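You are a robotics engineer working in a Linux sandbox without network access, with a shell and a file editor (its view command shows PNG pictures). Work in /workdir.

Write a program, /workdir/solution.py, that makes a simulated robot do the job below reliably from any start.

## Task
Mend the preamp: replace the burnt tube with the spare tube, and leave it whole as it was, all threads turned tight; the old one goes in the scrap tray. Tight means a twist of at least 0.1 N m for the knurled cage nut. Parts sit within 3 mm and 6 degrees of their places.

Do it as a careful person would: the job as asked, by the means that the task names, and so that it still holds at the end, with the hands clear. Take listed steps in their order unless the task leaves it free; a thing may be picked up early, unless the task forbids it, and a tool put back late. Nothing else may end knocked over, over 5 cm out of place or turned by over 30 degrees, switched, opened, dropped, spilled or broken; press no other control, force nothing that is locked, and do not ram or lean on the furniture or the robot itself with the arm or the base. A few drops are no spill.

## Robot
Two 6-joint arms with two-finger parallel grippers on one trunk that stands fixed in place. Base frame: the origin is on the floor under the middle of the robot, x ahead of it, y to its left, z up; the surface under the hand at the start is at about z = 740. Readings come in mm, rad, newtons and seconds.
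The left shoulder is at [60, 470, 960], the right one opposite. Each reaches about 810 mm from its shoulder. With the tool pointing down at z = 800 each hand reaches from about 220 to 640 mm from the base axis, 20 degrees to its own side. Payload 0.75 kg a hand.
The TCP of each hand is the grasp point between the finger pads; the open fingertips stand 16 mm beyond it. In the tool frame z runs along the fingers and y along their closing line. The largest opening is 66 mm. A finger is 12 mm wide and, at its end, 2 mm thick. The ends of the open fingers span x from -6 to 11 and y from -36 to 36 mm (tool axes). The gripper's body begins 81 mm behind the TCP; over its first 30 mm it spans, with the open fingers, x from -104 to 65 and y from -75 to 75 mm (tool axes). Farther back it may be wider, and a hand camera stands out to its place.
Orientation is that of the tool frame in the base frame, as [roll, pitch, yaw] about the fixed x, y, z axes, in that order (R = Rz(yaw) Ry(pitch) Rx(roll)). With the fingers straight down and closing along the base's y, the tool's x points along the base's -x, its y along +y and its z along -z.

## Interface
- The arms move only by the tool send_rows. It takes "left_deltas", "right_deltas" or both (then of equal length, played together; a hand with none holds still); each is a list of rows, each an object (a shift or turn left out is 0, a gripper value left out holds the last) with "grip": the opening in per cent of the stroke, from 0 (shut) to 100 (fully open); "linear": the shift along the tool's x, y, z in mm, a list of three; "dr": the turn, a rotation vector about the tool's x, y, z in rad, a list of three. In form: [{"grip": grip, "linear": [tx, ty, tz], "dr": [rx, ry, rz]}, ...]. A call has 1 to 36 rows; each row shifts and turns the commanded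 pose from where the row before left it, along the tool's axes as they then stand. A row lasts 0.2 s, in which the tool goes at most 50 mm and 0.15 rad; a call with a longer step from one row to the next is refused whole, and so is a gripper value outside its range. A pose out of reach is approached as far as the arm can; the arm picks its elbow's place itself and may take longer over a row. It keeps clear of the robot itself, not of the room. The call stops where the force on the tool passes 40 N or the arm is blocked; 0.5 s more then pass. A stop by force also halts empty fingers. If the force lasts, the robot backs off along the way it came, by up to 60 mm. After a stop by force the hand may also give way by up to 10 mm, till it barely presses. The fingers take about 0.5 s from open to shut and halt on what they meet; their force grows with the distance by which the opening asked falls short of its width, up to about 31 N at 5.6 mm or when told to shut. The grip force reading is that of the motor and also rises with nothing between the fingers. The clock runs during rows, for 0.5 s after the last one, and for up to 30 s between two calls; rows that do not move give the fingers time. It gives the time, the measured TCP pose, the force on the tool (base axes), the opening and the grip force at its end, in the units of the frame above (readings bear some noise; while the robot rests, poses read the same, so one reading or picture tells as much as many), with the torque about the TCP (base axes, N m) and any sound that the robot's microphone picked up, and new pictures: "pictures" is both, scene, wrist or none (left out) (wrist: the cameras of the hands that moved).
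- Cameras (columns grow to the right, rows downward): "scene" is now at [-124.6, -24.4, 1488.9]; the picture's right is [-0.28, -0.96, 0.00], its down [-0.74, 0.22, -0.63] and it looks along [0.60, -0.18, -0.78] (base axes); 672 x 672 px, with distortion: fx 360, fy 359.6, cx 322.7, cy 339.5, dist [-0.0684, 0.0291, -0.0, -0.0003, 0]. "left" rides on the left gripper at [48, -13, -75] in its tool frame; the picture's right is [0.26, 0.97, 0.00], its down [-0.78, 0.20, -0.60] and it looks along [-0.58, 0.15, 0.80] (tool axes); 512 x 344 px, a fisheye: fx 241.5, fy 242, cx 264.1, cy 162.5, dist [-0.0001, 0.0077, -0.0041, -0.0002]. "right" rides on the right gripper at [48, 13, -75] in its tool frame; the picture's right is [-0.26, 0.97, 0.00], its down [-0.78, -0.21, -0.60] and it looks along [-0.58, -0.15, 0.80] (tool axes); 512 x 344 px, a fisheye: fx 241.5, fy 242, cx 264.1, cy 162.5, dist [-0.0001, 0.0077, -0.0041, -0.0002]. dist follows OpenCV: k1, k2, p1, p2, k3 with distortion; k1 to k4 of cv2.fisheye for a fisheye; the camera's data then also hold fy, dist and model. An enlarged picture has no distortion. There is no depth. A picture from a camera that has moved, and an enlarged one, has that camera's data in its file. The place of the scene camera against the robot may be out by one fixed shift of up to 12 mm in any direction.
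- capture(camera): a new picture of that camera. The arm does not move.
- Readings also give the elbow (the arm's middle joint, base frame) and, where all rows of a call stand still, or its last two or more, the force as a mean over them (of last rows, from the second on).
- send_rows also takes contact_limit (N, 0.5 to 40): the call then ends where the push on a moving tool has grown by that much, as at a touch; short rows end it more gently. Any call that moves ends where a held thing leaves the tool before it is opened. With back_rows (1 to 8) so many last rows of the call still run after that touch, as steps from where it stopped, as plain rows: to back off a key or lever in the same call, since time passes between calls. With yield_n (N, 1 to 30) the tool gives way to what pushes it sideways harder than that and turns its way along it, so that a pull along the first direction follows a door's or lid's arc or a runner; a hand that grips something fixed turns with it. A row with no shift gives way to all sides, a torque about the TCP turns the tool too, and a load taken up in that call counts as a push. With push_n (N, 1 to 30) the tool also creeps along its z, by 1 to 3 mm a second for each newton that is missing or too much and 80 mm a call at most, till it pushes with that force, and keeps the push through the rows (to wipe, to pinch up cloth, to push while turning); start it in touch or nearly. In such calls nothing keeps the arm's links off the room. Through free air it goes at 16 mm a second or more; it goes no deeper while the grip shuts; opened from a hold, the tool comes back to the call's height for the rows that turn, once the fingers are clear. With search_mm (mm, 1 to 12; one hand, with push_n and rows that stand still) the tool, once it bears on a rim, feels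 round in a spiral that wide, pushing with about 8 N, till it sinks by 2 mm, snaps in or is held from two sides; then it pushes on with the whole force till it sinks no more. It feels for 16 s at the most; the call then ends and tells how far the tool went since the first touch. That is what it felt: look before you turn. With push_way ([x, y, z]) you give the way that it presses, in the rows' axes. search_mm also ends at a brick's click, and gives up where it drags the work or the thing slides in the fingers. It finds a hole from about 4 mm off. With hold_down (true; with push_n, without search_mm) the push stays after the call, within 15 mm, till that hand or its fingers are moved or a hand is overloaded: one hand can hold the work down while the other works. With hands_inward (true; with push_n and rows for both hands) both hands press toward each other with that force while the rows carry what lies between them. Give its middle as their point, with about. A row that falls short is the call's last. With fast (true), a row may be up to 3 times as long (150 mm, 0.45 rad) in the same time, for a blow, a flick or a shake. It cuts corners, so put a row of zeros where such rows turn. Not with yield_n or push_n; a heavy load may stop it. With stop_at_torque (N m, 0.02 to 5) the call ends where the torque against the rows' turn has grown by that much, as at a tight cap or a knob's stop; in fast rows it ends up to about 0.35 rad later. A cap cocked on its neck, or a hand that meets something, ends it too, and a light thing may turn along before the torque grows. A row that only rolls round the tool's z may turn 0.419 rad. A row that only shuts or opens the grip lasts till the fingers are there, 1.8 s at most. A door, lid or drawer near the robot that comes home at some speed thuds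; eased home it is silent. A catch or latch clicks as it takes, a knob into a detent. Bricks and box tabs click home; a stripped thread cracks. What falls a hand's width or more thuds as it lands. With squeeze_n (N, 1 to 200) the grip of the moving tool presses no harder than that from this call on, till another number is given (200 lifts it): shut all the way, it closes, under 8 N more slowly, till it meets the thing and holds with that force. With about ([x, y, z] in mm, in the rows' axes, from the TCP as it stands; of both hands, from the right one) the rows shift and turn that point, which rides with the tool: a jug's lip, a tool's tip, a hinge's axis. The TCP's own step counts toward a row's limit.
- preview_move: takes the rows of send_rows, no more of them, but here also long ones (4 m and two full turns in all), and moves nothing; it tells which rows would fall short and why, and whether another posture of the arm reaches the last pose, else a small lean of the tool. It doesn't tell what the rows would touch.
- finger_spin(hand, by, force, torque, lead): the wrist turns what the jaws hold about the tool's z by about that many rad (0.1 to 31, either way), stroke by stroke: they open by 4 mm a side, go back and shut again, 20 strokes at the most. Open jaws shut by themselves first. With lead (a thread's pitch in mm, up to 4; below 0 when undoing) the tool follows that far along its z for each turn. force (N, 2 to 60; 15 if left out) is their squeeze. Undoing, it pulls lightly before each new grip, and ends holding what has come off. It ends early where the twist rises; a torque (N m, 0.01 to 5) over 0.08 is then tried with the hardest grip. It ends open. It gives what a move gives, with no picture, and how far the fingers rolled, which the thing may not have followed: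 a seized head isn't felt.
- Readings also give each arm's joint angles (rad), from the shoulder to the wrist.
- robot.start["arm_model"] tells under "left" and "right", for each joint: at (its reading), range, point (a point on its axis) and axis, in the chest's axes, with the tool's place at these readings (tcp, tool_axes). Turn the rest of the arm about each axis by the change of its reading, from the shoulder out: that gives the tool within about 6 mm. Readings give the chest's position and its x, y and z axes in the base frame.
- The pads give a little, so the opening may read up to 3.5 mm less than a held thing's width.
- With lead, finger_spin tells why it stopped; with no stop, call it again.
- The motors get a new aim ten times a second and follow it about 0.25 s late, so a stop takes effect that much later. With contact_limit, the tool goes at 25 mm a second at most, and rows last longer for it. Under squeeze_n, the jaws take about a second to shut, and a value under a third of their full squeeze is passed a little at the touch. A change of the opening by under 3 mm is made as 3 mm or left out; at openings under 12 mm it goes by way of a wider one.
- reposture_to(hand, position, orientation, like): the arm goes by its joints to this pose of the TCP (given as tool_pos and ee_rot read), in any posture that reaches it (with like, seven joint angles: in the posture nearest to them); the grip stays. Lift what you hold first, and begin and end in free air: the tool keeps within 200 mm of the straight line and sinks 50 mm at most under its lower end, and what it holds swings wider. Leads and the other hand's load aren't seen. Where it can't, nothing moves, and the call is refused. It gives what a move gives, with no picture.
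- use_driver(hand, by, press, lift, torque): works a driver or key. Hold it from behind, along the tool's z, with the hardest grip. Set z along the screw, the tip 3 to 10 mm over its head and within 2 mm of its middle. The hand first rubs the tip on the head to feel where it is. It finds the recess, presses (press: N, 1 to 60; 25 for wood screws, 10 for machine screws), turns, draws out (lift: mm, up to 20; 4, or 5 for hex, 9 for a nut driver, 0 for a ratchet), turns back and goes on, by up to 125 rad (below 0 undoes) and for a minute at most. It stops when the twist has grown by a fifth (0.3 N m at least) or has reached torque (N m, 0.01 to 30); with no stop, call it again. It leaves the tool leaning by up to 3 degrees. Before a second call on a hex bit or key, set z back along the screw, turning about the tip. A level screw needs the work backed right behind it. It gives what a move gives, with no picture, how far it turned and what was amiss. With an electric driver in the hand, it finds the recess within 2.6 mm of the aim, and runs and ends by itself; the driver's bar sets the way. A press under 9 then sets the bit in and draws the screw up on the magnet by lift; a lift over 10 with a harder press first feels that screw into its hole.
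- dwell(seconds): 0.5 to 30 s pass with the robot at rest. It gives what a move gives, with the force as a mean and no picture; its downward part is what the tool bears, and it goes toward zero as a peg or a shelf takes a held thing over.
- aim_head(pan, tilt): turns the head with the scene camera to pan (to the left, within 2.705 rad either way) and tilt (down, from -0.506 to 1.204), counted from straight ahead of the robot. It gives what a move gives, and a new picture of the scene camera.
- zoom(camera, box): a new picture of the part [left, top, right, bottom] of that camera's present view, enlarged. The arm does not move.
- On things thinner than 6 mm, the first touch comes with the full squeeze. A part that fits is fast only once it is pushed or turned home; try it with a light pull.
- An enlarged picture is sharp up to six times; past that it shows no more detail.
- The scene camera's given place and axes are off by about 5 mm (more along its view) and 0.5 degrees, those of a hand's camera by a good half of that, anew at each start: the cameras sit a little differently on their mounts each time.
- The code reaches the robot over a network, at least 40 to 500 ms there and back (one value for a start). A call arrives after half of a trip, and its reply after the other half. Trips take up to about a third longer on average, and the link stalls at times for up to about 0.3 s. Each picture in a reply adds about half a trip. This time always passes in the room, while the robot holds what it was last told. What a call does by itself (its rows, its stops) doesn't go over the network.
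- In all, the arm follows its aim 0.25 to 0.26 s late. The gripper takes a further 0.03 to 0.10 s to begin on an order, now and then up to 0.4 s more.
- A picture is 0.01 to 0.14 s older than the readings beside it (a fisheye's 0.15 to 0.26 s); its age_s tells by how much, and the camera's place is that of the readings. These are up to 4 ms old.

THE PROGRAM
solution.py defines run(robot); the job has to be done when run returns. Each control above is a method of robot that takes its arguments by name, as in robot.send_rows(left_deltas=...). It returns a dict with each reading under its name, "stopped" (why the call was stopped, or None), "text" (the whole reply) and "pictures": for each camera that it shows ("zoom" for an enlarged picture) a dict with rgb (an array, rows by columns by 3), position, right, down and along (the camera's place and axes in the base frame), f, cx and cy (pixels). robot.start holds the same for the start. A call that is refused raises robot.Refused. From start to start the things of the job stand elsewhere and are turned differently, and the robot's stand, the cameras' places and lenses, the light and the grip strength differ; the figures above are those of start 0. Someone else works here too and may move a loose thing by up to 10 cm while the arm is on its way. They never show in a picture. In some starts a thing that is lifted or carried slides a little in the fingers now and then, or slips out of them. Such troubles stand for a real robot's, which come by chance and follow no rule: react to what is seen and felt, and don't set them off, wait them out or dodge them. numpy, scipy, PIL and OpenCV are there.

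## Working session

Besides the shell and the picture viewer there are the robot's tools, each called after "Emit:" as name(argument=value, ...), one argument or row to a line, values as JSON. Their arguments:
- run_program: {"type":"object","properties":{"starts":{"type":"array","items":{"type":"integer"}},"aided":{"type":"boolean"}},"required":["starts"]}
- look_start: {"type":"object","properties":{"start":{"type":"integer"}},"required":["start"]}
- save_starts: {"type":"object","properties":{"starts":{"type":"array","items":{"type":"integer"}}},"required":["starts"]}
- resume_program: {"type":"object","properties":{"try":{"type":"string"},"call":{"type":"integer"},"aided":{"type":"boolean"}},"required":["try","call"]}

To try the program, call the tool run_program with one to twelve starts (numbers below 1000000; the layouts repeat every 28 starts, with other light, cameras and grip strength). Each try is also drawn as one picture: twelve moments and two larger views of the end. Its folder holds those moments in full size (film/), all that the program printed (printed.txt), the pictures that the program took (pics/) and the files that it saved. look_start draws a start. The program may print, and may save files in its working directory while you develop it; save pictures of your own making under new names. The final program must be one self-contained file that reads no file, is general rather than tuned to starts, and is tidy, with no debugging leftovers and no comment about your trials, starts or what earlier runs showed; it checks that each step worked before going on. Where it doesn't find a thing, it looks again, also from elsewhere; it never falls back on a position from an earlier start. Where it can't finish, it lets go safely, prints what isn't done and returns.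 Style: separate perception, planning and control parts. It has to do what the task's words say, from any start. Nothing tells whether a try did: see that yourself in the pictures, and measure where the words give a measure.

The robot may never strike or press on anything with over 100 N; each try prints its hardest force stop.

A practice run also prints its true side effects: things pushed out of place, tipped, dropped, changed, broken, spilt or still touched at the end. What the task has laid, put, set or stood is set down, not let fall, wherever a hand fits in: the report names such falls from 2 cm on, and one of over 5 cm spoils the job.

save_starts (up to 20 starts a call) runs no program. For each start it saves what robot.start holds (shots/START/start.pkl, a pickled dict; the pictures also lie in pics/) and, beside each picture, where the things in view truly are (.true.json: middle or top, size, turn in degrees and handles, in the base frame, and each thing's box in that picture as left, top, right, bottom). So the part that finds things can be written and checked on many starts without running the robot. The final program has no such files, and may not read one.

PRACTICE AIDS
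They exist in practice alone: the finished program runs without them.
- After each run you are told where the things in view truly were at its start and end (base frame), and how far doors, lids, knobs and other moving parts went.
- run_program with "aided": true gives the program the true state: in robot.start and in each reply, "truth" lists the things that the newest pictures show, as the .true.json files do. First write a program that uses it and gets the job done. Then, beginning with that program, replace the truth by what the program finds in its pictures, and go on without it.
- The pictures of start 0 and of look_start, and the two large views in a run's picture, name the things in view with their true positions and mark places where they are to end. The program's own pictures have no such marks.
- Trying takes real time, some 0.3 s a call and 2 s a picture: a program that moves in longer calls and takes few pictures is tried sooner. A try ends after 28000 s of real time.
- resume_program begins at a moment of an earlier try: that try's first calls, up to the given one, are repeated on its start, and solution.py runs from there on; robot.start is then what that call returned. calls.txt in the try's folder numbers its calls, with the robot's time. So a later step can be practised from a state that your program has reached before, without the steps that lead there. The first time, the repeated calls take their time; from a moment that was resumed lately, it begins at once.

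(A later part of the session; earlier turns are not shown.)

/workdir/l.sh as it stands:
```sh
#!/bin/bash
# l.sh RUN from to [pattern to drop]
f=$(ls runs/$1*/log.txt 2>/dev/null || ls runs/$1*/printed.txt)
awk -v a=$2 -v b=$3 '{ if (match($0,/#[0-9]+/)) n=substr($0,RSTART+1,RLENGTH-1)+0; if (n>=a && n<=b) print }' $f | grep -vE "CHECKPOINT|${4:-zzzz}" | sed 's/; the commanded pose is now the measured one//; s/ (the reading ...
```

```bash
cd /workdir && W=190 ./l.sh 040_start58 208 400 | head -150
```

```text
 fit#208 register n=301 s=0.81 [-0.2 0.1 -0.3] [-0.1 -0. 0.1]
 #211 t361 settle [ 0.2 -0.1 0.1] [-0.3 0.1 -0. ]
 #212 t363 glide True miss [ 0.7 0.2 -1.4] [-0.1 -0.1 0.1] F [3.6 3.7 5.6]
 #213 t364 press [-0. -0. -5.] -> 6.3 open 18.1 F [19.6 22.3 16.6]
 #214 t366 press [0. 0. 3.] -> 5.6 open 18.1 F [18.3 18. -2.2]
 #215 t367 press [0. 0. 3.] -> 9.8 open 18.1 F [ 8.2 8.5 -3. ]
 #216 t368 roll 0.00 -> 2.80 open 18.1 T -0.03 pos [461.83 -17.41 908.39]
 #217 t369 glide True miss [ 1.2 -0.4 3.3] [ 0.4 -0.3 -0.2] F [-19.4 -21.2 -4.6]
 fit#219 fitted n=55 s=0.71 [-0.1 0.2 0.1] [-0.4 0.7 -0. ]
 #219 t370 measure_hold True open 18.1 [right nut: est-true [-1.6 -1. -1.4] tilt 8.5/178 yaw -154.1/27.0 true [456.0, -28.0, 893.0]]
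 fit#220 register n=296 s=0.81 [ 0. -0.1 -0.3] [-0.1 -0. 0.1]
 #227 t379 settle [ 0.7 1.7 -0.5] [ 0.4 -0.7 -0.2]
 #228 t381 glide True miss [-0.3 1.2 -2.4] [0.1 0. 0.3] F [-19.2 -21.2 1.3]
 #229 t382 press [-0. -0. -6.5] -> 0.3 open 18.1 F [-13.1 -12.6 12. ]
 #230 t391 roll -5.59 -> -2.79 open 18.1 T -0.05 pos [459.58 -20.62 891.94]
 #231 t393 press [0. 0. 3.] -> 2.5 open 18.1 F [ 6.4 6.6 -7.3]
 #232 t394 press [0. 0. 3.] -> 0.9 open 18.1 F [ -4.9 -6.7 -12.1]
 #233 t395 press [0. 0. 4.5] -> 0.8 open 18.1 F [13.7 12.9 -9. ]
 #234 t397 glide True miss [ 0.2 -0.4 -0. ] [-0.2 0.3 0.2] F [17.9 18.8 11.6]
 #235 t401 roll 5.60 -> 2.79 open 28.9 T -0.00 pos [458.33 -19.68 892.84]
 fit#237 register n=320 s=0.79 [-0.3 0.5 -0.5] [-0.1 0. 0.4]
 #241 t407 settle [ 0.4 0.2 -1.3] [ 0.2 -0.2 0. ]
 #242 t408 clasp open 18.1 sq 32.3 [right nut: est-true [1.1 0.5 4.1] tilt 0.0/180 yaw 0.1/65.0 true [456.0, -29.0, 882.0]]
 #243 t415 roll -5.60 -> -2.79 open 18.1 T -0.05 pos [459.72 -19.94 897.52]
 #244 t419 roll 5.59 -> 2.78 open 29.2 T 0.01 pos [460.37 -19.82 899.8 ]
 fit#246 register n=356 s=0.75 [ 0. -0. -0.2] [-0.1 0. 0. ]
 #247 t422 settle [-0.1 -0.4 1.4] [ 0.3 -0.7 0.1]
 #248 t423 clasp open 18.1 sq 32.3 [right nut: est-true [-0.7 -0.4 1.2] tilt 0.0/179 yaw 0.1/101.0 true [458.0, -28.0, 884.0]]
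 #249 t429 roll -5.60 -> -2.80 open 18.1 T -0.02 pos [460.48 -19.56 897.11]
 #250 t433 roll 5.60 -> 2.78 open 29.2 T -0.02 pos [461.34 -19.75 900.37]
 fit#252 register n=366 s=0.76 [-0.1 0.1 -0.2] [-0.1 0. 0.1]
 #254 t437 settle [-0.1 0.7 -0.9] [ 0.9 -0.5 0.3]
 #255 t439 clasp open 18.1 sq 32.1 [right nut: est-true [ 0.3 -0.2 2.3] tilt 0.0/178 yaw 0.2/137.0 true [457.0, -28.0, 882.0]]
 #256 t445 roll -5.59 -> -2.79 open 18.1 T 0.04 pos [460. -19.97 897.11]
 #257 t449 roll 5.59 -> 2.79 open 29.2 T -0.05 pos [460.91 -19.64 897.07]
 fit#259 register n=327 s=0.80 [-0.3 -0.1 -0.1] [-0.1 0. -0. ]
 #266 t459 settle [-0.2 -0.6 -0.8] [ 0.1 -0.2 0. ]
 #267 t460 clasp open 18.1 sq 31.7 [right nut: est-true [-0.9 -0.3 0.4] tilt 0.0/176 yaw 0.1/173.0 true [458.0, -28.0, 883.0]]
 #268 t467 roll -5.60 -> -2.80 open 18.1 T -0.05 pos [460.08 -19.78 896.12]
 #269 t471 roll 5.60 -> 2.78 open 28.9 T 0.03 pos [459.46 -20.35 894.68]
 fit#271 register n=325 s=0.83 [-0.1 0.1 -0.1] [-0. -0. -0.1]
 #276 t478 settle [-0.2 0.3 1.1] [ 0.2 0.3 -0.2]
 #277 t480 clasp open 18.1 sq 31.8 [right nut: est-true [-0.1 -0.2 0.5] tilt 0.0/178 yaw 0.1/-151.0 true [457.0, -28.0, 882.0]]
 #278 t484 roll -5.60 -> -2.79 open 18.1 T -0.02 pos [459.06 -20.66 894.23]
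 #279 t488 roll 5.59 -> 2.79 open 29.2 T 0.01 pos [457.86 -21.54 894.29]
 fit#281 register n=319 s=0.84 [ 0.1 -0.2 -0.2] [-0. -0.1 -0.3]
 #285 t494 settle [ 0.2 0.3 -0.8] [ 0.2 0.1 -0.1]
 #286 t496 clasp open 18.1 sq 31.4 [right nut: est-true [-0.5 -0.3 -0.3] tilt 0.0/179 yaw -0.2/-115.0 true [457.0, -28.0, 882.0]]
 #287 t498 roll -2.09 -> 0.72 open 18.1 T -0.06 pos [459.44 -21.63 894.23]
 #288 t500 wind 0.51 T 0.069 open 18.1 sq 32.0 pos [459.33 -21.49 894.21]
 #289 t501 wind 0.31 T 0.054 open 18.1 sq 32.3 pos [459.08 -21.38 894.16]
 #290 t502 wind 0.11 T 0.093 open 18.1 sq 32.3 pos [459.17 -20.91 893.8 ]
 #291 t504 wind -0.09 T 0.062 open 18.1 sq 31.4 pos [458.92 -20.5 894.06]
 #292 t505 wind -0.29 T 0.028 open 18.1 sq 31.7 pos [459. -20.38 894.16]
 #293 t506 wind -0.49 T 0.068 open 18.1 sq 31.9 pos [459.13 -20.11 893.76]
 #294 t508 wind -0.69 T 0.060 open 18.1 sq 32.6 pos [458.9 -20.01 894.01]
 #295 t509 wind -0.89 T 0.034 open 18.1 sq 32.5 pos [459.13 -20. 894.13]
 #296 t510 wind -1.08 T 0.063 open 18.1 sq 31.7 pos [459.15 -19.97 894.12]
 #297 t512 wind -1.29 T -0.015 open 18.1 sq 31.6 pos [459.26 -19.8 893.97]
 #298 t513 wind -1.49 T 0.031 open 18.1 sq 32.5 pos [459.51 -20.02 893.96]
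 #299 t514 wind -1.68 T 0.060 open 18.1 sq 32.4 pos [459.58 -19.9 893.9 ]
 #300 t516 wind -1.89 T 0.012 open 18.1 sq 32.2 pos [459.8 -20.1 893.86]
 #301 t517 wind -2.09 T 0.035 open 18.1 sq 32.1 pos [459.85 -19.86 894.07]
 #302 t518 wind -2.29 T 0.078 open 18.1 sq 32.3 pos [459.99 -19.85 893.7 ]
 #303 t520 wind -2.49 T 0.004 open 18.1 sq 31.5 pos [460.02 -20.15 893.81]
 #304 t521 wind -2.69 T 0.053 open 18.1 sq 32.2 pos [459.84 -19.94 893.98]
 #305 t525 roll 5.49 -> 2.79 open 28.9 T 0.00 pos [460.02 -20.17 894.58]
 fit#307 register n=320 s=0.84 [-0.4 -0. -0. ] [-0. -0.1 -0. ]
 #308 t528 settle [-0.7 0.4 0.3] [-0.1 0.2 -0. ]
 #309 t529 clasp open 18.9 sq 32.3 [right nut: est-true [-0.9 0.6 -1. ] tilt 0.0/178 yaw -0.2/-72.0 true [457.0, -29.0, 882.0]]
 #310 t530 wind 2.60 T 0.075 open 18.9 sq 31.8 pos [459.99 -20.94 891.67]
 #311 t532 wind 2.40 T 0.037 open 18.9 sq 32.2 pos [460.31 -20.82 892.11]
 #312 t533 wind 2.20 T -0.030 open 18.9 sq 32.0 pos [460.07 -21.04 893.62]
 #313 t534 wind 2.00 T 0.028 open 18.5 sq 31.9 pos [460.05 -21.07 893.8 ]
 #314 t536 wind 1.80 T 0.072 open 18.5 sq 32.2 pos [459.84 -21. 893.17]
 #315 t537 wind 1.60 T 0.041 open 18.5 sq 31.4 pos [459.79 -20.85 892.61]
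 #316 t538 wind 1.40 T 0.018 open 18.5 sq 31.7 pos [459.72 -20.93 892.72]
 #317 t540 wind 1.20 T -0.028 open 18.5 sq 32.1 pos [459.53 -20.95 892.97]
 #318 t541 wind 1.00 T 0.019 open 18.5 sq 32.6 pos [459.6 -20.79 892.83]
 #319 t542 wind 0.80 T 0.040 open 18.5 sq 32.4 pos [459.31 -21.11 893.21]
 #320 t544 wind 0.60 T 0.017 open 18.5 sq 32.0 pos [459.26 -20.94 893.31]
 #321 t545 wind 0.40 T -0.009 open 18.5 sq 32.1 pos [459.22 -20.77 893.36]
 #322 t546 wind 0.20 T 0.039 open 18.5 sq 32.7 pos [459.04 -20.71 893.48]
 #323 t548 wind -0.00 T 0.029 open 18.5 sq 32.2 pos [459.14 -20.41 894.85]
 #324 t549 wind -0.20 T -0.002 open 18.5 sq 32.1 pos [459.09 -20.32 895.1 ]
 #325 t550 wind -0.40 T 0.061 open 18.5 sq 32.6 pos [459.16 -20.3 895.18]
 #326 t552 wind -0.60 T 0.005 open 18.5 sq 32.0 pos [459.07 -20.14 895.17]
 #327 t553 wind -0.80 T 0.025 open 18.5 sq 31.9 pos [459.33 -19.96 895.26]
 #328 t554 wind -1.00 T 0.005 open 18.5 sq 32.1 pos [459.15 -19.96 893.66]
 #329 t556 wind -1.20 T 0.052 open 18.5 sq 31.5 pos [459.77 -20.36 892.77]
 #330 t557 wind -1.40 T 0.017 open 18.5 sq 32.0 pos [459.81 -20.43 892.59]
 #331 t558 wind -1.60 T -0.005 open 18.5 sq 31.4 pos [459.62 -20.86 892.72]
 #332 t560 wind -1.80 T 0.039 open 18.5 sq 32.0 pos [459.71 -20.81 893.34]
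 #333 t561 wind -2.00 T 0.060 open 18.5 sq 31.8 pos [459.88 -20.54 892.52]
 #334 t562 wind -2.20 T 0.034 open 18.5 sq 32.7 pos [460.17 -20.47 892.6 ]
 #335 t564 wind -2.40 T 0.079 open 18.5 sq 31.9 pos [459.97 -20.72 893.85]
 #336 t565 wind -2.60 T 0.026 open 18.5 sq 32.4 pos [460.25 -20.45 893.52]
 #337 t569 roll 5.40 -> 2.79 open 28.5 T 0.00 pos [459.75 -20.67 892.98]
 fit#339 register n=313 s=0.84 [ 0.3 -0. -0.3] [-0.1 -0.1 0.1]
 #339 t570 settle [-0.1 0.2 -1. ] [-0.3 0. 0.3]
 #340 t572 clasp open 18.9 sq 31.2 [right nut: est-true [-0.5 -0.3 -1. ] tilt 0.0/179 yaw -0.1/-23.0 true [457.0, -28.0, 882.0]]
 #341 t574 wind 2.59 T 0.031 open 18.9 sq 32.0 pos [459.28 -20.93 893.28]
 #342 t575 wind 2.39 T -0.013 open 18.9 sq 32.4 pos [459.74 -20.63 895.09]
 #343 t576 wind 2.20 T 0.043 open 18.9 sq 32.5 pos [459.61 -20.64 893.3 ]
 #344 t578 wind 2.00 T 0.061 open 18.9 sq 32.4 pos [459.72 -20.89 893.55]
 #345 t579 wind 1.79 T 0.040 open 18.9 sq 31.9 pos [459.5 -20.88 893.85]
 #346 t580 wind 1.60 T 0.069 open 18.9 sq 32.3 pos [459.53 -20.77 893.75]
 #347 t582 wind 1.40 T 0.051 open 18.9 sq 32.3 pos [459.42 -20.89 894.04]
 #348 t583 wind 1.19 T 0.037 open 18.9 sq 31.7 pos [459.31 -20.91 894.13]
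 #349 t584 wind 0.99 T 0.002 open 18.9 sq 31.7 pos [459.3 -20.96 894.2 ]
 #350 t586 wind 0.79 T 0.049 open 18.9 sq 32.1 pos [459.37 -20.77 894.1 ]
 #351 t587 wind 0.59 T 0.039 open 18.9 sq 32.1 pos [459.21 -20.85 894.77]
 #352 t588 wind 0.40 T 0.035 open 18.9 sq 31.9 pos [459.25 -20.44 894.55]
 #353 t589 wind 0.19 T 0.062 open 18.9 sq 32.1 pos [459.24 -20.57 894.52]
 #354 t591 wind -0.01 T 0.008 open 18.9 sq 31.8 pos [459.43 -20.54 894.26]
 #355 t592 wind -0.20 T 0.021 open 18.9 sq 32.2 pos [459.34 -20.68 894.76]
 #356 t593 wind -0.41 T 0.014 open 18.9 sq 31.5 pos [459.38 -20.18 895.84]
 #357 t595 wind -0.61 T 0.012 open 18.9 sq 32.0 pos [459.63 -20.18 895.29]
 #358 t596 wind -0.81 T -0.018 open 18.9 sq 31.8 pos [459.63 -20.37 895.08]
 #359 t597 wind -1.01 T -0.007 open 18.5 sq 32.2 pos [459.88 -20.31 893.57]
 #360 t599 wind -1.20 T 0.056 open 18.5 sq 31.6 pos [459.65 -20.6 894.41]
 #361 t600 wind -1.40 T 0.016 open 18.5 sq 31.5 pos [459.98 -20.32 893.66]
 #362 t601 wind -1.61 T 0.029 open 18.5 sq 31.9 pos [460.02 -20.27 893.46]
 #363 t603 wind -1.81 T 0.016 open 18.5 sq 31.8 pos [459.96 -21.03 893.78]
 #364 t604 wind -2.01 T 0.039 open 18.5 sq 32.0 pos [460.34 -20.9 893.45]
 #365 t606 wind -2.21 T 0.062 open 18.5 sq 31.7 pos [460.12 -21. 893.3 ]
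 #366 t607 wind -2.40 T 0.008 open 18.5 sq 31.2 pos [460.05 -21.26 893.59]
 #367 t608 wind -2.61 T 0.062 open 18.5 sq 32.0 pos [460.15 -21.09 893.55]
 #368 t612 roll 5.41 -> 2.79 open 28.5 T -0.00 pos [460.13 -20.74 894.29]
 fit#370 register n=327 s=0.84 [ 0.2 0.1 -0.1] [-0. -0. -0.1]
 #373 t618 settle [ 0. -0.4 -1. ] [-0.7 -0.1 0.2]
 #374 t619 clasp open 18.1 sq 32.2 [right nut: est-true [-0.5 -0.2 -1. ] tilt 0.0/177 yaw -0.2/28.0 true [457.0, -28.0, 882.0]]
 #375 t620 wind 2.60 T 0.035 open 18.1 sq 31.4 pos [459.89 -20.52 894.17]
 #376 t622 wind 2.40 T 0.007 open 18.1 sq 32.2 pos [460.65 -20.91 894.31]
 #377 t623 wind 2.20 T 0.052 open 18.1 sq 32.1 pos [460.72 -21.15 894.36]
 #378 t624 wind 2.00 T 0.036 open 18.1 sq 31.7 pos [460.65 -21.22 894.97]
 #379 t626 wind 1.80 T 0.026 open 18.1 sq 31.9 pos [460.49 -21.48 894.71]
 #380 t627 wind 1.60 T 0.041 open 18.1 sq 31.5 pos [460.43 -21.69 894.68]
 #381 t628 wind 1.40 T 0.082 open 18.1 sq 31.8 pos [460.33 -21.73 894.58]
 #382 t630 wind 1.20 T 0.082 open 18.1 sq 32.3 pos [459.9 -21.61 894.52]
 #383 t631 wind 1.00 T 0.054 open 18.1 sq 32.0 pos [459.47 -21.56 894.75]
 #384 t632 wind 0.80 T 0.049 open 18.1 sq 32.1 pos [459.4 -21.46 894.68]
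 #385 t634 wind 0.60 T 0.041 open 18.1 sq 32.4 pos [459.41 -21.47 894.58]
 #386 t635 wind 0.40 T 0.067 open 18.1 sq 31.9 pos [459.34 -21. 894.06]
 #387 t636 wind 0.20 T 0.017 open 18.1 sq 31.8 pos [459.11 -20.8 895.54]
 #388 t637 wind -0.00 T 0.020 open 18.1 sq 31.9 pos [459.16 -20.73 895.05]
 #389 t639 wind -0.20 T 0.080 open 18.1 sq 32.7 pos [459.17 -20.6 895.06]
 #390 t640 wind -0.41 T 0.005 open 18.1 sq 32.2 pos [459.07 -20.41 895.08]
 #391 t641 wind -0.60 T 0.003 open 18.1 sq 32.0 pos [458.98 -20.14 896.97]
 #392 t643 wind -0.80 T 0.010 open 18.1 sq 32.1 pos [459.41 -20.19 896.97]
```

```bash
cd /workdir && wc -l src/*.py && cat src/g_job.py
```

```text
   117 src/a_geom.py
   387 src/ba_vision.py
   232 src/bb_parts.py
   169 src/bc_find.py
   101 src/bd_fallen.py
   160 src/c_kin.py
   279 src/cc_plan.py
   358 src/d_hand.py
   236 src/e_bench.py
   458 src/f_job.py
   132 src/g_job.py
  2629 total


# ======================================================================
# Control: the job, step by step
# ======================================================================

TRIES_PER_STEP = 6


class Job(Worker):
    """Picks each step from where the parts are, so that it can go on after any setback."""

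    def __init__(self, robot):
        super().__init__(robot)
        self.uncalibrated, self.burnt = list(self.hands), None

    def steps_left(self):
        """What remains to be done, in its order: each step's name, its method and that method's arguments."""
        bench, steps = self.bench, []
        if self.uncalibrated:
            steps.append(("find the things on the bench", self.orient))
        steps += [(f"find where the {part.name} fell", self.find, part) for part in bench.movable if part.fallen]
        in_the_way = [part for part in (*bench.nuts, bench.cage, bench.bar)
                      if part.askew or not bench.spare.seated and (part.bearer is not None or not part.known)]
        in_the_way.sort(key=lambda part: part.askew and part.middle[2] < TABLE + 85)
        steps += [(f"take the {part.name} off", self.remove, part) for part in in_the_way]
        if self.burnt is None or self.burnt.bearer is not bench.tray:
            steps.append(("lay the burnt tube in the scrap tray", self.scrap))
        for part in (bench.spare, bench.bar, bench.cage):
            if steps or not part.seated:
                steps.append((f"fit the {part.name}", self.fit, part))
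        opened = bool(steps)
        return steps + [(f"screw the {nut.name} tight", self.fasten, nut)
                        for nut in bench.nuts[::-1] if opened or not nut.seated]

    def orient(self):
        bench = self.bench
        self.find_preamp()
        bench.find_leaflet()
        bench.survey()
        bench.preamp.doubt = 0.2
        while self.uncalibrated:
            self.calibrate(self.uncalibrated[0])
            self.uncalibrated.pop(0)
        for thing in (bench.spare, bench.tray):
            if thing.place is None:
                self.find(thing)

    def remove(self, part):
        if not part.known:
            return self.find(part)
        if isinstance(part, Nut) and part.bearer is self.bench.preamp and not part.askew:
            self.unscrew(part)
        self.bench.survey()
        places = self.parking(part)
        self.set_down(self.fetch(part, places, self.hands), places)

    def scrap(self):
        bench = self.bench
        if self.burnt is None:
            self.withdraw()
            self.burnt = bench.burnt_tube()
            if self.burnt is None:
                raise Setback("the burnt tube cannot be told from the others")
            bench.spare.seat = self.burnt.seat
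        self.find(bench.tray)
        if self.burnt.place is None:
            self.find(self.burnt)
        places = tray_places(bench.tray)
        self.set_down(self.fetch(self.burnt, places, self.hands), places, bench.tray)

    def fit(self, part):
        self.find(part)
        places = likenesses(part, self.bench.preamp.frame @ part.seat, part.rise, fitting=True)
        self.seat(self.fetch(part, places, self.hands), places)

    def fasten(self, nut):
        if nut.bearer is self.bench.preamp and nut.place[2, 3] > NUT_FOOT + THREAD - 0.2:
            self.unscrew(nut)
        if nut.bearer is not self.bench.preamp:
            self.find(nut)
            places = self.parking(nut)
            self.screw_on(self.fetch(nut, Options(places.frames, places.costs, fitting=True), [self.hand_for(nut)]))
        self.tighten(nut)

    def recover(self):
        """After a setback: lets go of what is not being carried, clears the view and looks at the preamp afresh."""
        bench = self.bench
        for hand in self.hands:
            if not hand.held and hand.squeeze > 5:
                hand.relax(grip_row(hand.opening + 11), {})
        if bench.cage.fallen and bench.over_seat(bench.cage):
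            bench.cage.bearer, bench.cage.place, bench.cage.askew = bench.preamp, shifted(bench.cage.seat, 8 * Z), True
        self.find_preamp()
        bench.preamp.doubt = 3.0

    def work(self):
        failures, shaken = [], False
        while self.steps_left():
            name, step, *arguments = self.steps_left()[0]
            if failures.count(name) == TRIES_PER_STEP:
                return
            try:
                if shaken:
                    self.recover()
                shaken = False
                step(*arguments)
            except Setback as setback:
                print(f"Setback while trying to {name}: {setback}.")
                failures.append(name)
                shaken = True

    def leave(self):
        """Sets down whatever is still held and takes the hands away."""
        for hand in self.hands:
            try:
                if hand.held:
                    self.set_down(hand, self.parking(hand.held))
                elif hand.squeeze > 5:
                    hand.relax(grip_row(hand.opening + 11), {})
                if not self.at_home(hand):
                    self.go(hand, self.home_of(hand))
            except Setback as setback:
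                print(f"The {hand.side} hand is not clear: {setback}.")


def run(robot):
    job = Job(robot)
    job.work()
    job.leave()
    left = [name for name, *_ in job.steps_left()]
    print("Not done: " + "; ".join(left) + "." if left else "The preamp is mended.")
```

```bash
cd /workdir && cat src/f_job.py
```

```text
# ======================================================================
# Control: the moves that the job is made of
# ======================================================================

WRIST_END, NUT_IN_HAND, AWKWARD = 2.8, np.array([0.7, 0, 11.0]), 3.5


class Worker:
    def __init__(self, robot):
        self.link = Link(robot)
        self.hands = [Hand(self.link, side) for side in ("left", "right")]
        self.bench = Bench(self.link, self.hands)

    # ---- getting about

    @staticmethod
    def home_of(hand):
        return upright((250, 550 * hand.sign, 1080), 0)

    def at_home(self, hand):
        return norm(hand.miss(self.home_of(hand))[:3]) < 40

    def travel(self, hand, goal):
        """Takes the hand to goal round all known things, the other hand having gone out of its way."""
        for other in self.hands:
            if other is not hand and not self.at_home(other):
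                self.go(other, self.home_of(other))
        self.go(hand, goal)

    def go(self, hand, goal):
        obstacles, pace = self.bench.obstacles(), 26.0 if hand.held else 40.0
        for _ in range(3):
            if hand.follow(plan_route(hand, goal, obstacles, pace)):
                return
            if self.link.reply["stopped"]:
                break
        raise Setback(f"the {hand.side} arm was stopped on its way: {self.link.reply['stopped']}")

    def withdraw(self):
        for hand in self.hands:
            if not self.at_home(hand):
                self.go(hand, self.home_of(hand))

    # ---- finding things

    def find_preamp(self):
        self.withdraw()
        for pan, tilt in ((0.25, 0.95), (0.0, 0.85), (0.4, 1.05), (-0.3, 1.0)):
            self.link.call("aim_head", pan=pan, tilt=tilt)
            if self.bench.find_preamp():
                return
        raise Setback("the preamp was not found")

    def calibrate(self, hand):
        """Measures the hand's camera against its fingers, and the arm against the preamp."""
        bench = self.bench
        for station in mount_poses(hand, bench.free, bench.obstacles())[:4]:
            self.travel(hand, station)
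            if hand.find_mount():
                break
        else:
            raise Setback(f"the {hand.side} camera does not see its fingers")
        sightings = 0
        for back, height, yaw in ((40, 270, 0), (40, 240, -60), (80, 290, -30), (60, 260, 40)):
            self.travel(hand, upright(carry(bench.preamp.frame, (-back, 60 * hand.sign, height)), yaw * DEG * hand.sign))
            sightings += bench.bearings(hand)
            if sightings == 2:
                return
        raise Setback(f"the {hand.side} camera does not see the preamp")

    def look_from_above(self, point):
        """Takes a free hand to where its camera sees round a point; gives that hand, or None."""
        station = lookout([hand for hand in self.hands if not hand.held], point, self.bench.obstacles())
        if station:
            station[0].grip(STROKE)
            self.travel(*station)
        return station and station[0]

    def look_round(self, part, point):
        """Looks for a fallen part round a point, from one side after another; tells whether it was found."""
        bench, point = self.bench, np.r_[point[:2], TABLE + 50]
        self.withdraw()
        sightings = [bench.sighting(bench.scene_view(point + lattice((-120, 120), (-130, 130), (-50, 90), 300)), part, bench.arms())]
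        for offset in ((20, 0, 0), (-80, 0, 0), (60, 80, 0), (60, -80, 0)):
            hand = self.look_from_above(point + offset)
            if hand:
                view = hand.view()
                if norm(point - bench.preamp.middle) < 250:
                    bench.bearings(hand, view)
                sightings.insert(0, bench.sighting(view, part, [hand.fingers(3)]))
                if len(sightings) > 2 and bench.find_fallen(part, sightings, point):
                    return True
        return False

    def find_fallen(self, part):
        """Looks for a part where it fell; a nut or the bar, which may lie on its side, also where its colour shows."""
        bench, point = self.bench, part.last[:3, 3]
        if (part.topples or bench.over_seat(part)) and self.look_round(part, point):
            return
        if part.topples:
            self.withdraw()
            if any(self.look_round(part, hint) for hint in bench.hints(part)):
                return
        if part.known:
            part.lose()
        part.fallen = False

    def find(self, thing):
        """Makes sure of a thing's place: by the scene camera, else by the hands' cameras from several sides."""
        bench = self.bench
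        if thing.fallen:
            self.find_fallen(thing)
        bench.survey()
        if thing.place is None and not all(map(self.at_home, self.hands)):
            self.withdraw()
            bench.survey()
        near = bench.preamp.middle * Y if thing.last is None else thing.last[:3, 3]
        points = lattice((200, 560), (-260, 580), TABLE, 210)
        for point in sorted(points, key=lambda point: norm((point - near)[:2]))[:8]:
            hand = None if thing.known else self.look_from_above(point)
            if hand:
                bench.scan(hand, thing, point)
        if not thing.known:
            raise Setback(f"the {thing.name} was not found")

    def sight(self, hand, thing):
        """Looks at a thing from where the hand is, before it comes nearer."""
        bench = self.bench
        if bench.preamp in (thing, thing.bearer) and not thing.askew:
            if not bench.bearings(hand):
                raise Setback("the preamp is not where it was")
        elif not (bench.locate_askew if thing.askew else bench.locate)(hand, thing):
            thing.lose(fallen=thing.askew)
            raise Setback(f"the {thing.name} is not where it was")

    def look(self, hand):
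        """Measures the held thing against the fingers and the hand against the preamp."""
        self.bench.measure_hold(hand)
        self.sight(hand, self.bench.preamp)

    # ---- taking and putting

    def reach(self, hand, thing, grasp):
        """Brings the open fingers round a thing, looking as they come."""
        hand.grip(thing.opening)
        self.travel(hand, shifted(thing.frame @ grasp, Z * 55))
        self.sight(hand, thing)
        for _ in range(2):
            hand.glide(shifted(thing.frame @ grasp, Z * 27), pace=10)
            self.sight(hand, thing)
            hand.glide(thing.frame @ grasp, pace=5)
            if hand.miss(thing.frame @ grasp)[2] > -5.5:
                hand.settle(thing.frame @ grasp, across=0.9, height=1.2, tilt=0.02, tries=3)
                return
            thing.doubt = self.bench.preamp.doubt = 3.0
        raise Setback(f"the fingers do not get round the {thing.name}")

    def clasp(self, hand, thing):
        hand.relax(grip_row(0), squeeze_n=thing.squeeze)
        self.check_grip(hand, thing)

    @staticmethod
    def check_grip(hand, thing):
        if abs(hand.opening - thing.width) > 3.5:
            raise Setback(f"the {thing.name} is not between the fingers")

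    @staticmethod
    def comes_free(hand, forces):
        """Pulls upwards with these forces in turn; where the thing stays, the hand goes back to where it was."""
        start = hand.frame
        for force in forces:
            for _ in range(3):
                rise = hand.press(force * Z)
                if hand.position[2] > start[2, 3] + 11:
                    return True
                if rise < 1.5:
                    break
        hand.glide(start, pace=4)
        return False

    def take(self, thing, plan):
        hand, preamp = plan.hand, self.bench.preamp
        rise, plugged = thing.rise if thing.bearer else 45.0, isinstance(thing, Tube) and thing.bearer is preamp
        self.reach(hand, thing, plan.turn @ plan.grasp)
        start = clear = thing.frame @ plan.turn @ plan.grasp
        if isinstance(thing, Cage) and thing.askew:
            clear = shifted(preamp.frame @ thing.seat, Z * (thing.place - thing.seat)[2, 3]) @ plan.grasp
        self.clasp(hand, thing)
        offset = (inv(hand.frame) @ start)[:3, 3] * [1, 0, 1]
        if plugged and not self.comes_free(hand, (4, 7, 10, 14, 18)):
            raise Setback("the tube does not come out of its socket")
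        hand.held, thing.bearer, thing.place = thing, hand, pose(offset) @ inv(plan.grasp)
        thing.doubt, thing.seated, thing.askew = 3.0 if thing.askew else 1.5, False, False
        hand.glide(shifted(start, Z * 12), shifted(clear, Z * rise), pace=8)
        self.bench.measure_hold(hand)

    def parking(self, thing):
        bench = self.bench
        places = parking_places(thing, bench.free, bench.obstacles(thing, bench.trunk), bench.preamp.middle)
        return with_topples(thing, places) if thing.askew or thing.bearer in self.hands else places

    def best_for(self, hand, places):
        """The best of the places for the held thing as it is held, or None."""
        return places.best(hand, inv(hand.held.place), hand.held.opening, self.bench.obstacles())[1]

    def fetch(self, thing, goals, hands):
        """Takes a thing up in a grip that suits one of the goals, by way of a handier spot on the table if need be."""
        if thing.bearer in self.hands:
            if thing.bearer in hands and self.best_for(thing.bearer, goals) is not None:
                return thing.bearer
            self.set_down(thing.bearer, self.parking(thing))
            self.find(thing)
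        obstacles = self.bench.obstacles(thing)
        plan = plan_carry(hands, thing, goals, obstacles)
        if plan is None or plan.cost > AWKWARD and thing.bearer is None:
            places = relay_places(hands, thing, self.parking(thing), goals, obstacles)
            relay = plan_carry(self.hands, thing, places, obstacles)
            if relay and (plan is None or relay.cost < 1.5 * plan.cost):
                self.take(thing, relay)
                self.set_down(relay.hand, places)
                plan = plan_carry(hands, thing, goals, obstacles)
        if plan is None:
            raise Setback(f"no hand can carry the {thing.name}")
        self.take(thing, plan)
        return plan.hand

    def release(self, hand, bearer):
        thing, hand.held = hand.held, None
        thing.hand_to(bearer)
        hand.relax(grip_row(thing.opening), {})
        hand.glide(shifted(hand.frame, 40 * (-hand.frame[:3, 2] if thing.on_edge else Z)), pace=12)

    def set_down(self, hand, places, vessel=None):
        """Sets the held thing down at the best of the places, on the table or in a vessel, and lets go once it bears."""
        thing = hand.held
        for lift in (0, 5, 11):
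            goal = self.best_for(hand, Options(shifted(places.frames, Z * lift), places.costs))
            if goal is not None:
                break
        else:
            raise Setback(f"there is no place for the {thing.name}")
        self.travel(hand, shifted(goal @ inv(thing.place), Z * 45))
        self.bench.measure_hold(hand)
        if vessel:
            place = inv(vessel.frame) @ goal
            self.sight(hand, vessel)
            goal = vessel.frame @ place
            hand.glide(shifted(goal @ inv(thing.place), Z * 35), pace=8)
        tool = goal @ inv(thing.place)
        hand.glide(shifted(tool, Z * 9), pace=8)
        hand.glide(shifted(tool, -Z * (2 + lift / 2)), pace=3, push=-Z * (thing.weight + 0.7), rest=1)
        if hand.miss(tool)[2] < -8:
            raise Setback(f"something is in the way of the {thing.name}")
        self.release(hand, vessel)
        if thing.topples and thing.frame[2, 2] < np.cos(12 * DEG):
            thing.lose(fallen=True)
        elif not vessel:
            thing.lay(thing.spot)
            thing.doubt = 3.0

    def seat(self, hand, places):
        """Lowers the held part into its seat on the preamp and presses it home."""
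        part, preamp, goal = hand.held, self.bench.preamp, self.best_for(hand, places)
        if goal is None:
            raise Setback(f"the {part.name} cannot be put in as it is held")
        place = inv(preamp.frame) @ goal

        def tool(height, aside=0 * Z):
            return shifted(preamp.frame @ place, Z * height + aside) @ inv(part.place)

        def amiss():
            return carry(part.frame, Z * part.lead) - carry(preamp.frame @ place, Z * part.lead)

        self.travel(hand, tool(part.rise))
        self.look(hand)
        if isinstance(part, Cage):
            hand.settle(tool(part.rise), across=1.0, height=3, tilt=0.012, tries=3)
        for _ in range(4):
            hand.glide(tool(part.entry + 6), pace=7)
            self.look(hand)
            hand.settle(tool(part.entry + 4), carry(part.place, Z * part.lead), across=0.5, height=2, tilt=0.008, tries=5)
            self.link.sounds, part.doubt = "", 2.0
            hand.glide(tool(part.entry - 8), pace=2.5, rest=1)
            if amiss()[2] > part.entry - 5:
                hand.feel_in()
            if amiss()[2] < part.entry - 4:
                hand.glide(tool(0, amiss() * [1, 1, 0]), pace=2.5, rest=1)
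                if self.press_home(hand, place) or self.swing_in(hand, place) and self.press_home(hand, place):
                    break
        else:
            raise Setback(f"the {part.name} does not go home")
        self.release(hand, preamp)
        part.place, preamp.doubt = place, 1.5
        self.check_seat(hand, part)

    def press_home(self, hand, place):
        """Presses the held part down; a tube is home when it snaps in, any other part when it is seen to be down."""
        part = hand.held
        for force in part.presses:
            if "snap" not in self.link.sounds:
                hand.press(-force * Z)
        hand.relax({})
        if isinstance(part, Tube):
            return "snap" in self.link.sounds
        self.look(hand)
        amiss = twist_between(self.bench.preamp.frame @ place, part.frame)
        return amiss[2] < 4 and norm(amiss[3:]) < 0.04

    def swing_in(self, hand, place):
        """Where only one end of the held part is on its post, swings the other end across its own; tells whether it was so."""
        part, seat = hand.held, self.bench.preamp.frame @ place
        holes = [(0, side * POST_Y, part.lead) for side in (-1, 1)]
        low, high = sorted(carry(part.frame, holes), key=lambda hole: hole[2])
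        if isinstance(part, Tube) or high[2] - low[2] < 0.6 * part.entry:
            return False
        start, askew = hand.frame, twist_between(seat, part.frame)[5]
        hand.glide(*(twist_pose(np.r_[0, 0, -sink, 0, 0, swing - askew], low) @ start
                     for sink, swing in ((1, 0), (2, -0.025), (3, 0.025), (4, 0))), pace=1.2, push=-2 * Z)
        hand.glide(shifted(hand.frame, Z * (seat[2, 3] - part.frame[2, 3])), pace=2.5, rest=1)
        return True

    def check_seat(self, hand, part):
        amiss = self.bench.measure_seat(hand, part)
        part.seated = amiss is None or (max(norm(amiss[:2]), amiss[2]) < 4 and norm(amiss[3:]) < 0.05)
        if not part.seated:
            part.put(twist_pose(amiss, part.middle) @ part.frame)
            part.askew = True
            raise Setback(f"the {part.name} does not sit in its place")

    # ---- the nuts

    def over_post(self, hand, nut, height, wrist, point=NUT_IN_HAND):
        """The tool with this point of it on the nut's post and its last joint at wrist, as upright as its reach allows."""
        goal = carry(self.bench.preamp.frame, (*nut.seat[:2, 3], height))
        tool = upright(goal, 0)
        for _ in range(4):
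            tool = hand.within_reach(shifted(tool, goal - carry(tool, point)))
            tool = tool @ flat(0 * Z, hand.sign * hand.model.postures(tool[None])[0, 5] - wrist)
        return shifted(tool, goal - carry(tool, point))

    def hand_for(self, nut):
        spot = carry(self.bench.preamp.frame, nut.seat[:3, 3])
        return min(self.hands, key=lambda hand: norm(spot - hand.kinematics.shoulder))

    def grip_on_post(self, hand, nut, wrist):
        return self.over_post(hand, nut, NUT_FOOT + NUT_HEIGHT / 2 + 0.45 * (nut.place[2, 3] - NUT_FOOT), wrist)

    def regrip(self, hand, nut, wrist):
        """Shuts the fingers on a nut on its post with the last joint at wrist, coming from afar or from the last stroke."""
        if norm(hand.miss(self.grip_on_post(hand, nut, wrist))[:3]) > 15:
            self.reach(hand, nut, inv(nut.frame) @ self.grip_on_post(hand, nut, wrist))
        else:
            hand.roll(wrist - hand.wrist, first=[grip_row(nut.opening)])
            self.bench.preamp.doubt = 1.5
            self.sight(hand, nut)
        hand.settle(self.grip_on_post(hand, nut, wrist), NUT_IN_HAND, across=0.8, height=1.4, tilt=0.03)
        self.clasp(hand, nut)

    @staticmethod
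    def count_turn(nut, angle):
        nut.place[2, 3] = np.clip(nut.place[2, 3] + PITCH * angle / (2 * np.pi), NUT_FOOT, NUT_FOOT + THREAD)

    def unscrew(self, nut):
        """Turns a nut off its post and lifts it clear."""
        hand, nut.seated = self.hand_for(nut), False
        for _ in range(12):
            self.regrip(hand, nut, -WRIST_END)
            start, grasp = hand.wrist, inv(nut.frame) @ hand.frame
            hand.roll(WRIST_END - start)
            self.check_grip(hand, nut)
            self.count_turn(nut, hand.wrist - start)
            if nut.place[2, 3] > NUT_FOOT + THREAD - 0.2 and self.comes_free(hand, (3, 4, 5.5)):
                break
        else:
            raise Setback(f"the {nut.name} does not come off")
        hand.held, nut.bearer, nut.place = nut, hand, inv(upright(Z * grasp[2, 3], 0))
        nut.doubt = 2.0
        hand.glide(shifted(hand.frame, Z * 25), pace=10)
        self.bench.measure_hold(hand)

    @staticmethod
    def held_true(nut):
        """Tells whether a held nut can be turned about its own axis, with the fingertips clear of the cage."""
        foot = nut.place[:3, 3]
        return 13.0 < foot[2] < 21 and abs(foot[0] - NUT_IN_HAND[0]) < 2.8 and -nut.place[2, 2] > np.cos(0.14)

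    def screw_on(self, hand):
        """Sets the held nut on its post and turns it till its thread holds against a pull."""
        nut = hand.held

        def tool(foot):
            return self.over_post(hand, nut, foot, WRIST_END, carry(nut.place, 0 * Z))

        self.travel(hand, tool(POST_TOP + 28))
        self.look(hand)
        for push in (5, 6.5, 8, 8):
            hand.glide(tool(POST_TOP + 6), pace=7)
            self.look(hand)
            if not self.held_true(nut):
                break
            hand.settle(tool(POST_TOP + 3), carry(nut.place, 0 * Z), across=0.4, height=1.5, tilt=0.02)
            hand.glide(tool(NUT_FOOT + THREAD - 2), pace=2, rest=1)
            start = hand.position
            if hand.press(-push * Z) < 3.5:
                for _ in range(3):
                    if hand.wrist > 1 - WRIST_END and norm((hand.position - start)[:2]) < 5:
                        hand.roll(-WRIST_END - hand.wrist, pace=0.25, push=-push * Z, stop_at_torque=0.2)
            if not self.comes_free(hand, (3, 4.5)):
                hand.held, nut.bearer, nut.place = None, self.bench.preamp, shifted(nut.seat, Z * (THREAD - 0.9))
                return
            hand.roll(WRIST_END - hand.wrist)
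            self.bench.preamp.doubt = 2.0
        self.set_down(hand, self.parking(nut))
        raise Setback(f"the thread of the {nut.name} does not take")

    def tighten(self, nut):
        """Runs a nut down in strokes; the last bit goes in small steps."""
        hand = self.hand_for(nut)
        for _ in range(12):
            self.regrip(hand, nut, WRIST_END)
            start = hand.wrist
            run = min(2 * np.pi * (nut.place[2, 3] - NUT_FOOT) / PITCH - 2.0, start + WRIST_END)
            if run > 0.3:
                hand.roll(-run, pace=0.35, stop_at_torque=0.08)
            tight = self.wind_up(hand, nut)
            self.count_turn(nut, hand.wrist - start)
            if tight and self.stays_tight(hand, nut):
                break
        else:
            raise Setback(f"the {nut.name} does not come tight")
        hand.relax(grip_row(nut.opening), {})
        hand.glide(shifted(hand.frame, Z * 40), pace=12)
        nut.place, self.bench.preamp.doubt = nut.seat.copy(), 1.5
        amiss = self.bench.measure_seat(hand, nut)
        nut.seated = amiss is None or amiss[2] < 2.2
        if not nut.seated:
            nut.place = shifted(nut.seat, Z * THREAD)
            raise Setback(f"the {nut.name} has jammed on its thread")

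    def stays_tight(self, hand, nut):
        """Tells whether a fresh grip meets the twist of a tight nut again."""
        self.regrip(hand, nut, min(hand.wrist + 1.2, WRIST_END))
        twists = []
        while len(twists) < 5 and max(twists, default=0) < 0.24:
            twists.append(hand.wind(-0.15))
        return twists[-1] >= 0.24 or np.median(twists[-3:]) > 0.16

    def wind_up(self, hand, nut):
        """Turns on in small steps to the end of the stroke; tells whether the twist has risen to that of a tight nut."""
        twists = [0.0, 0.0]
        while hand.wrist > 0.2 - WRIST_END and len(twists) < 32:
            self.check_grip(hand, nut)
            twists.append(hand.wind(-0.2))
            if min(twists[-3:]) > 0.12 or min(twists[-2:]) > 0.17:
                return True
        return False
```

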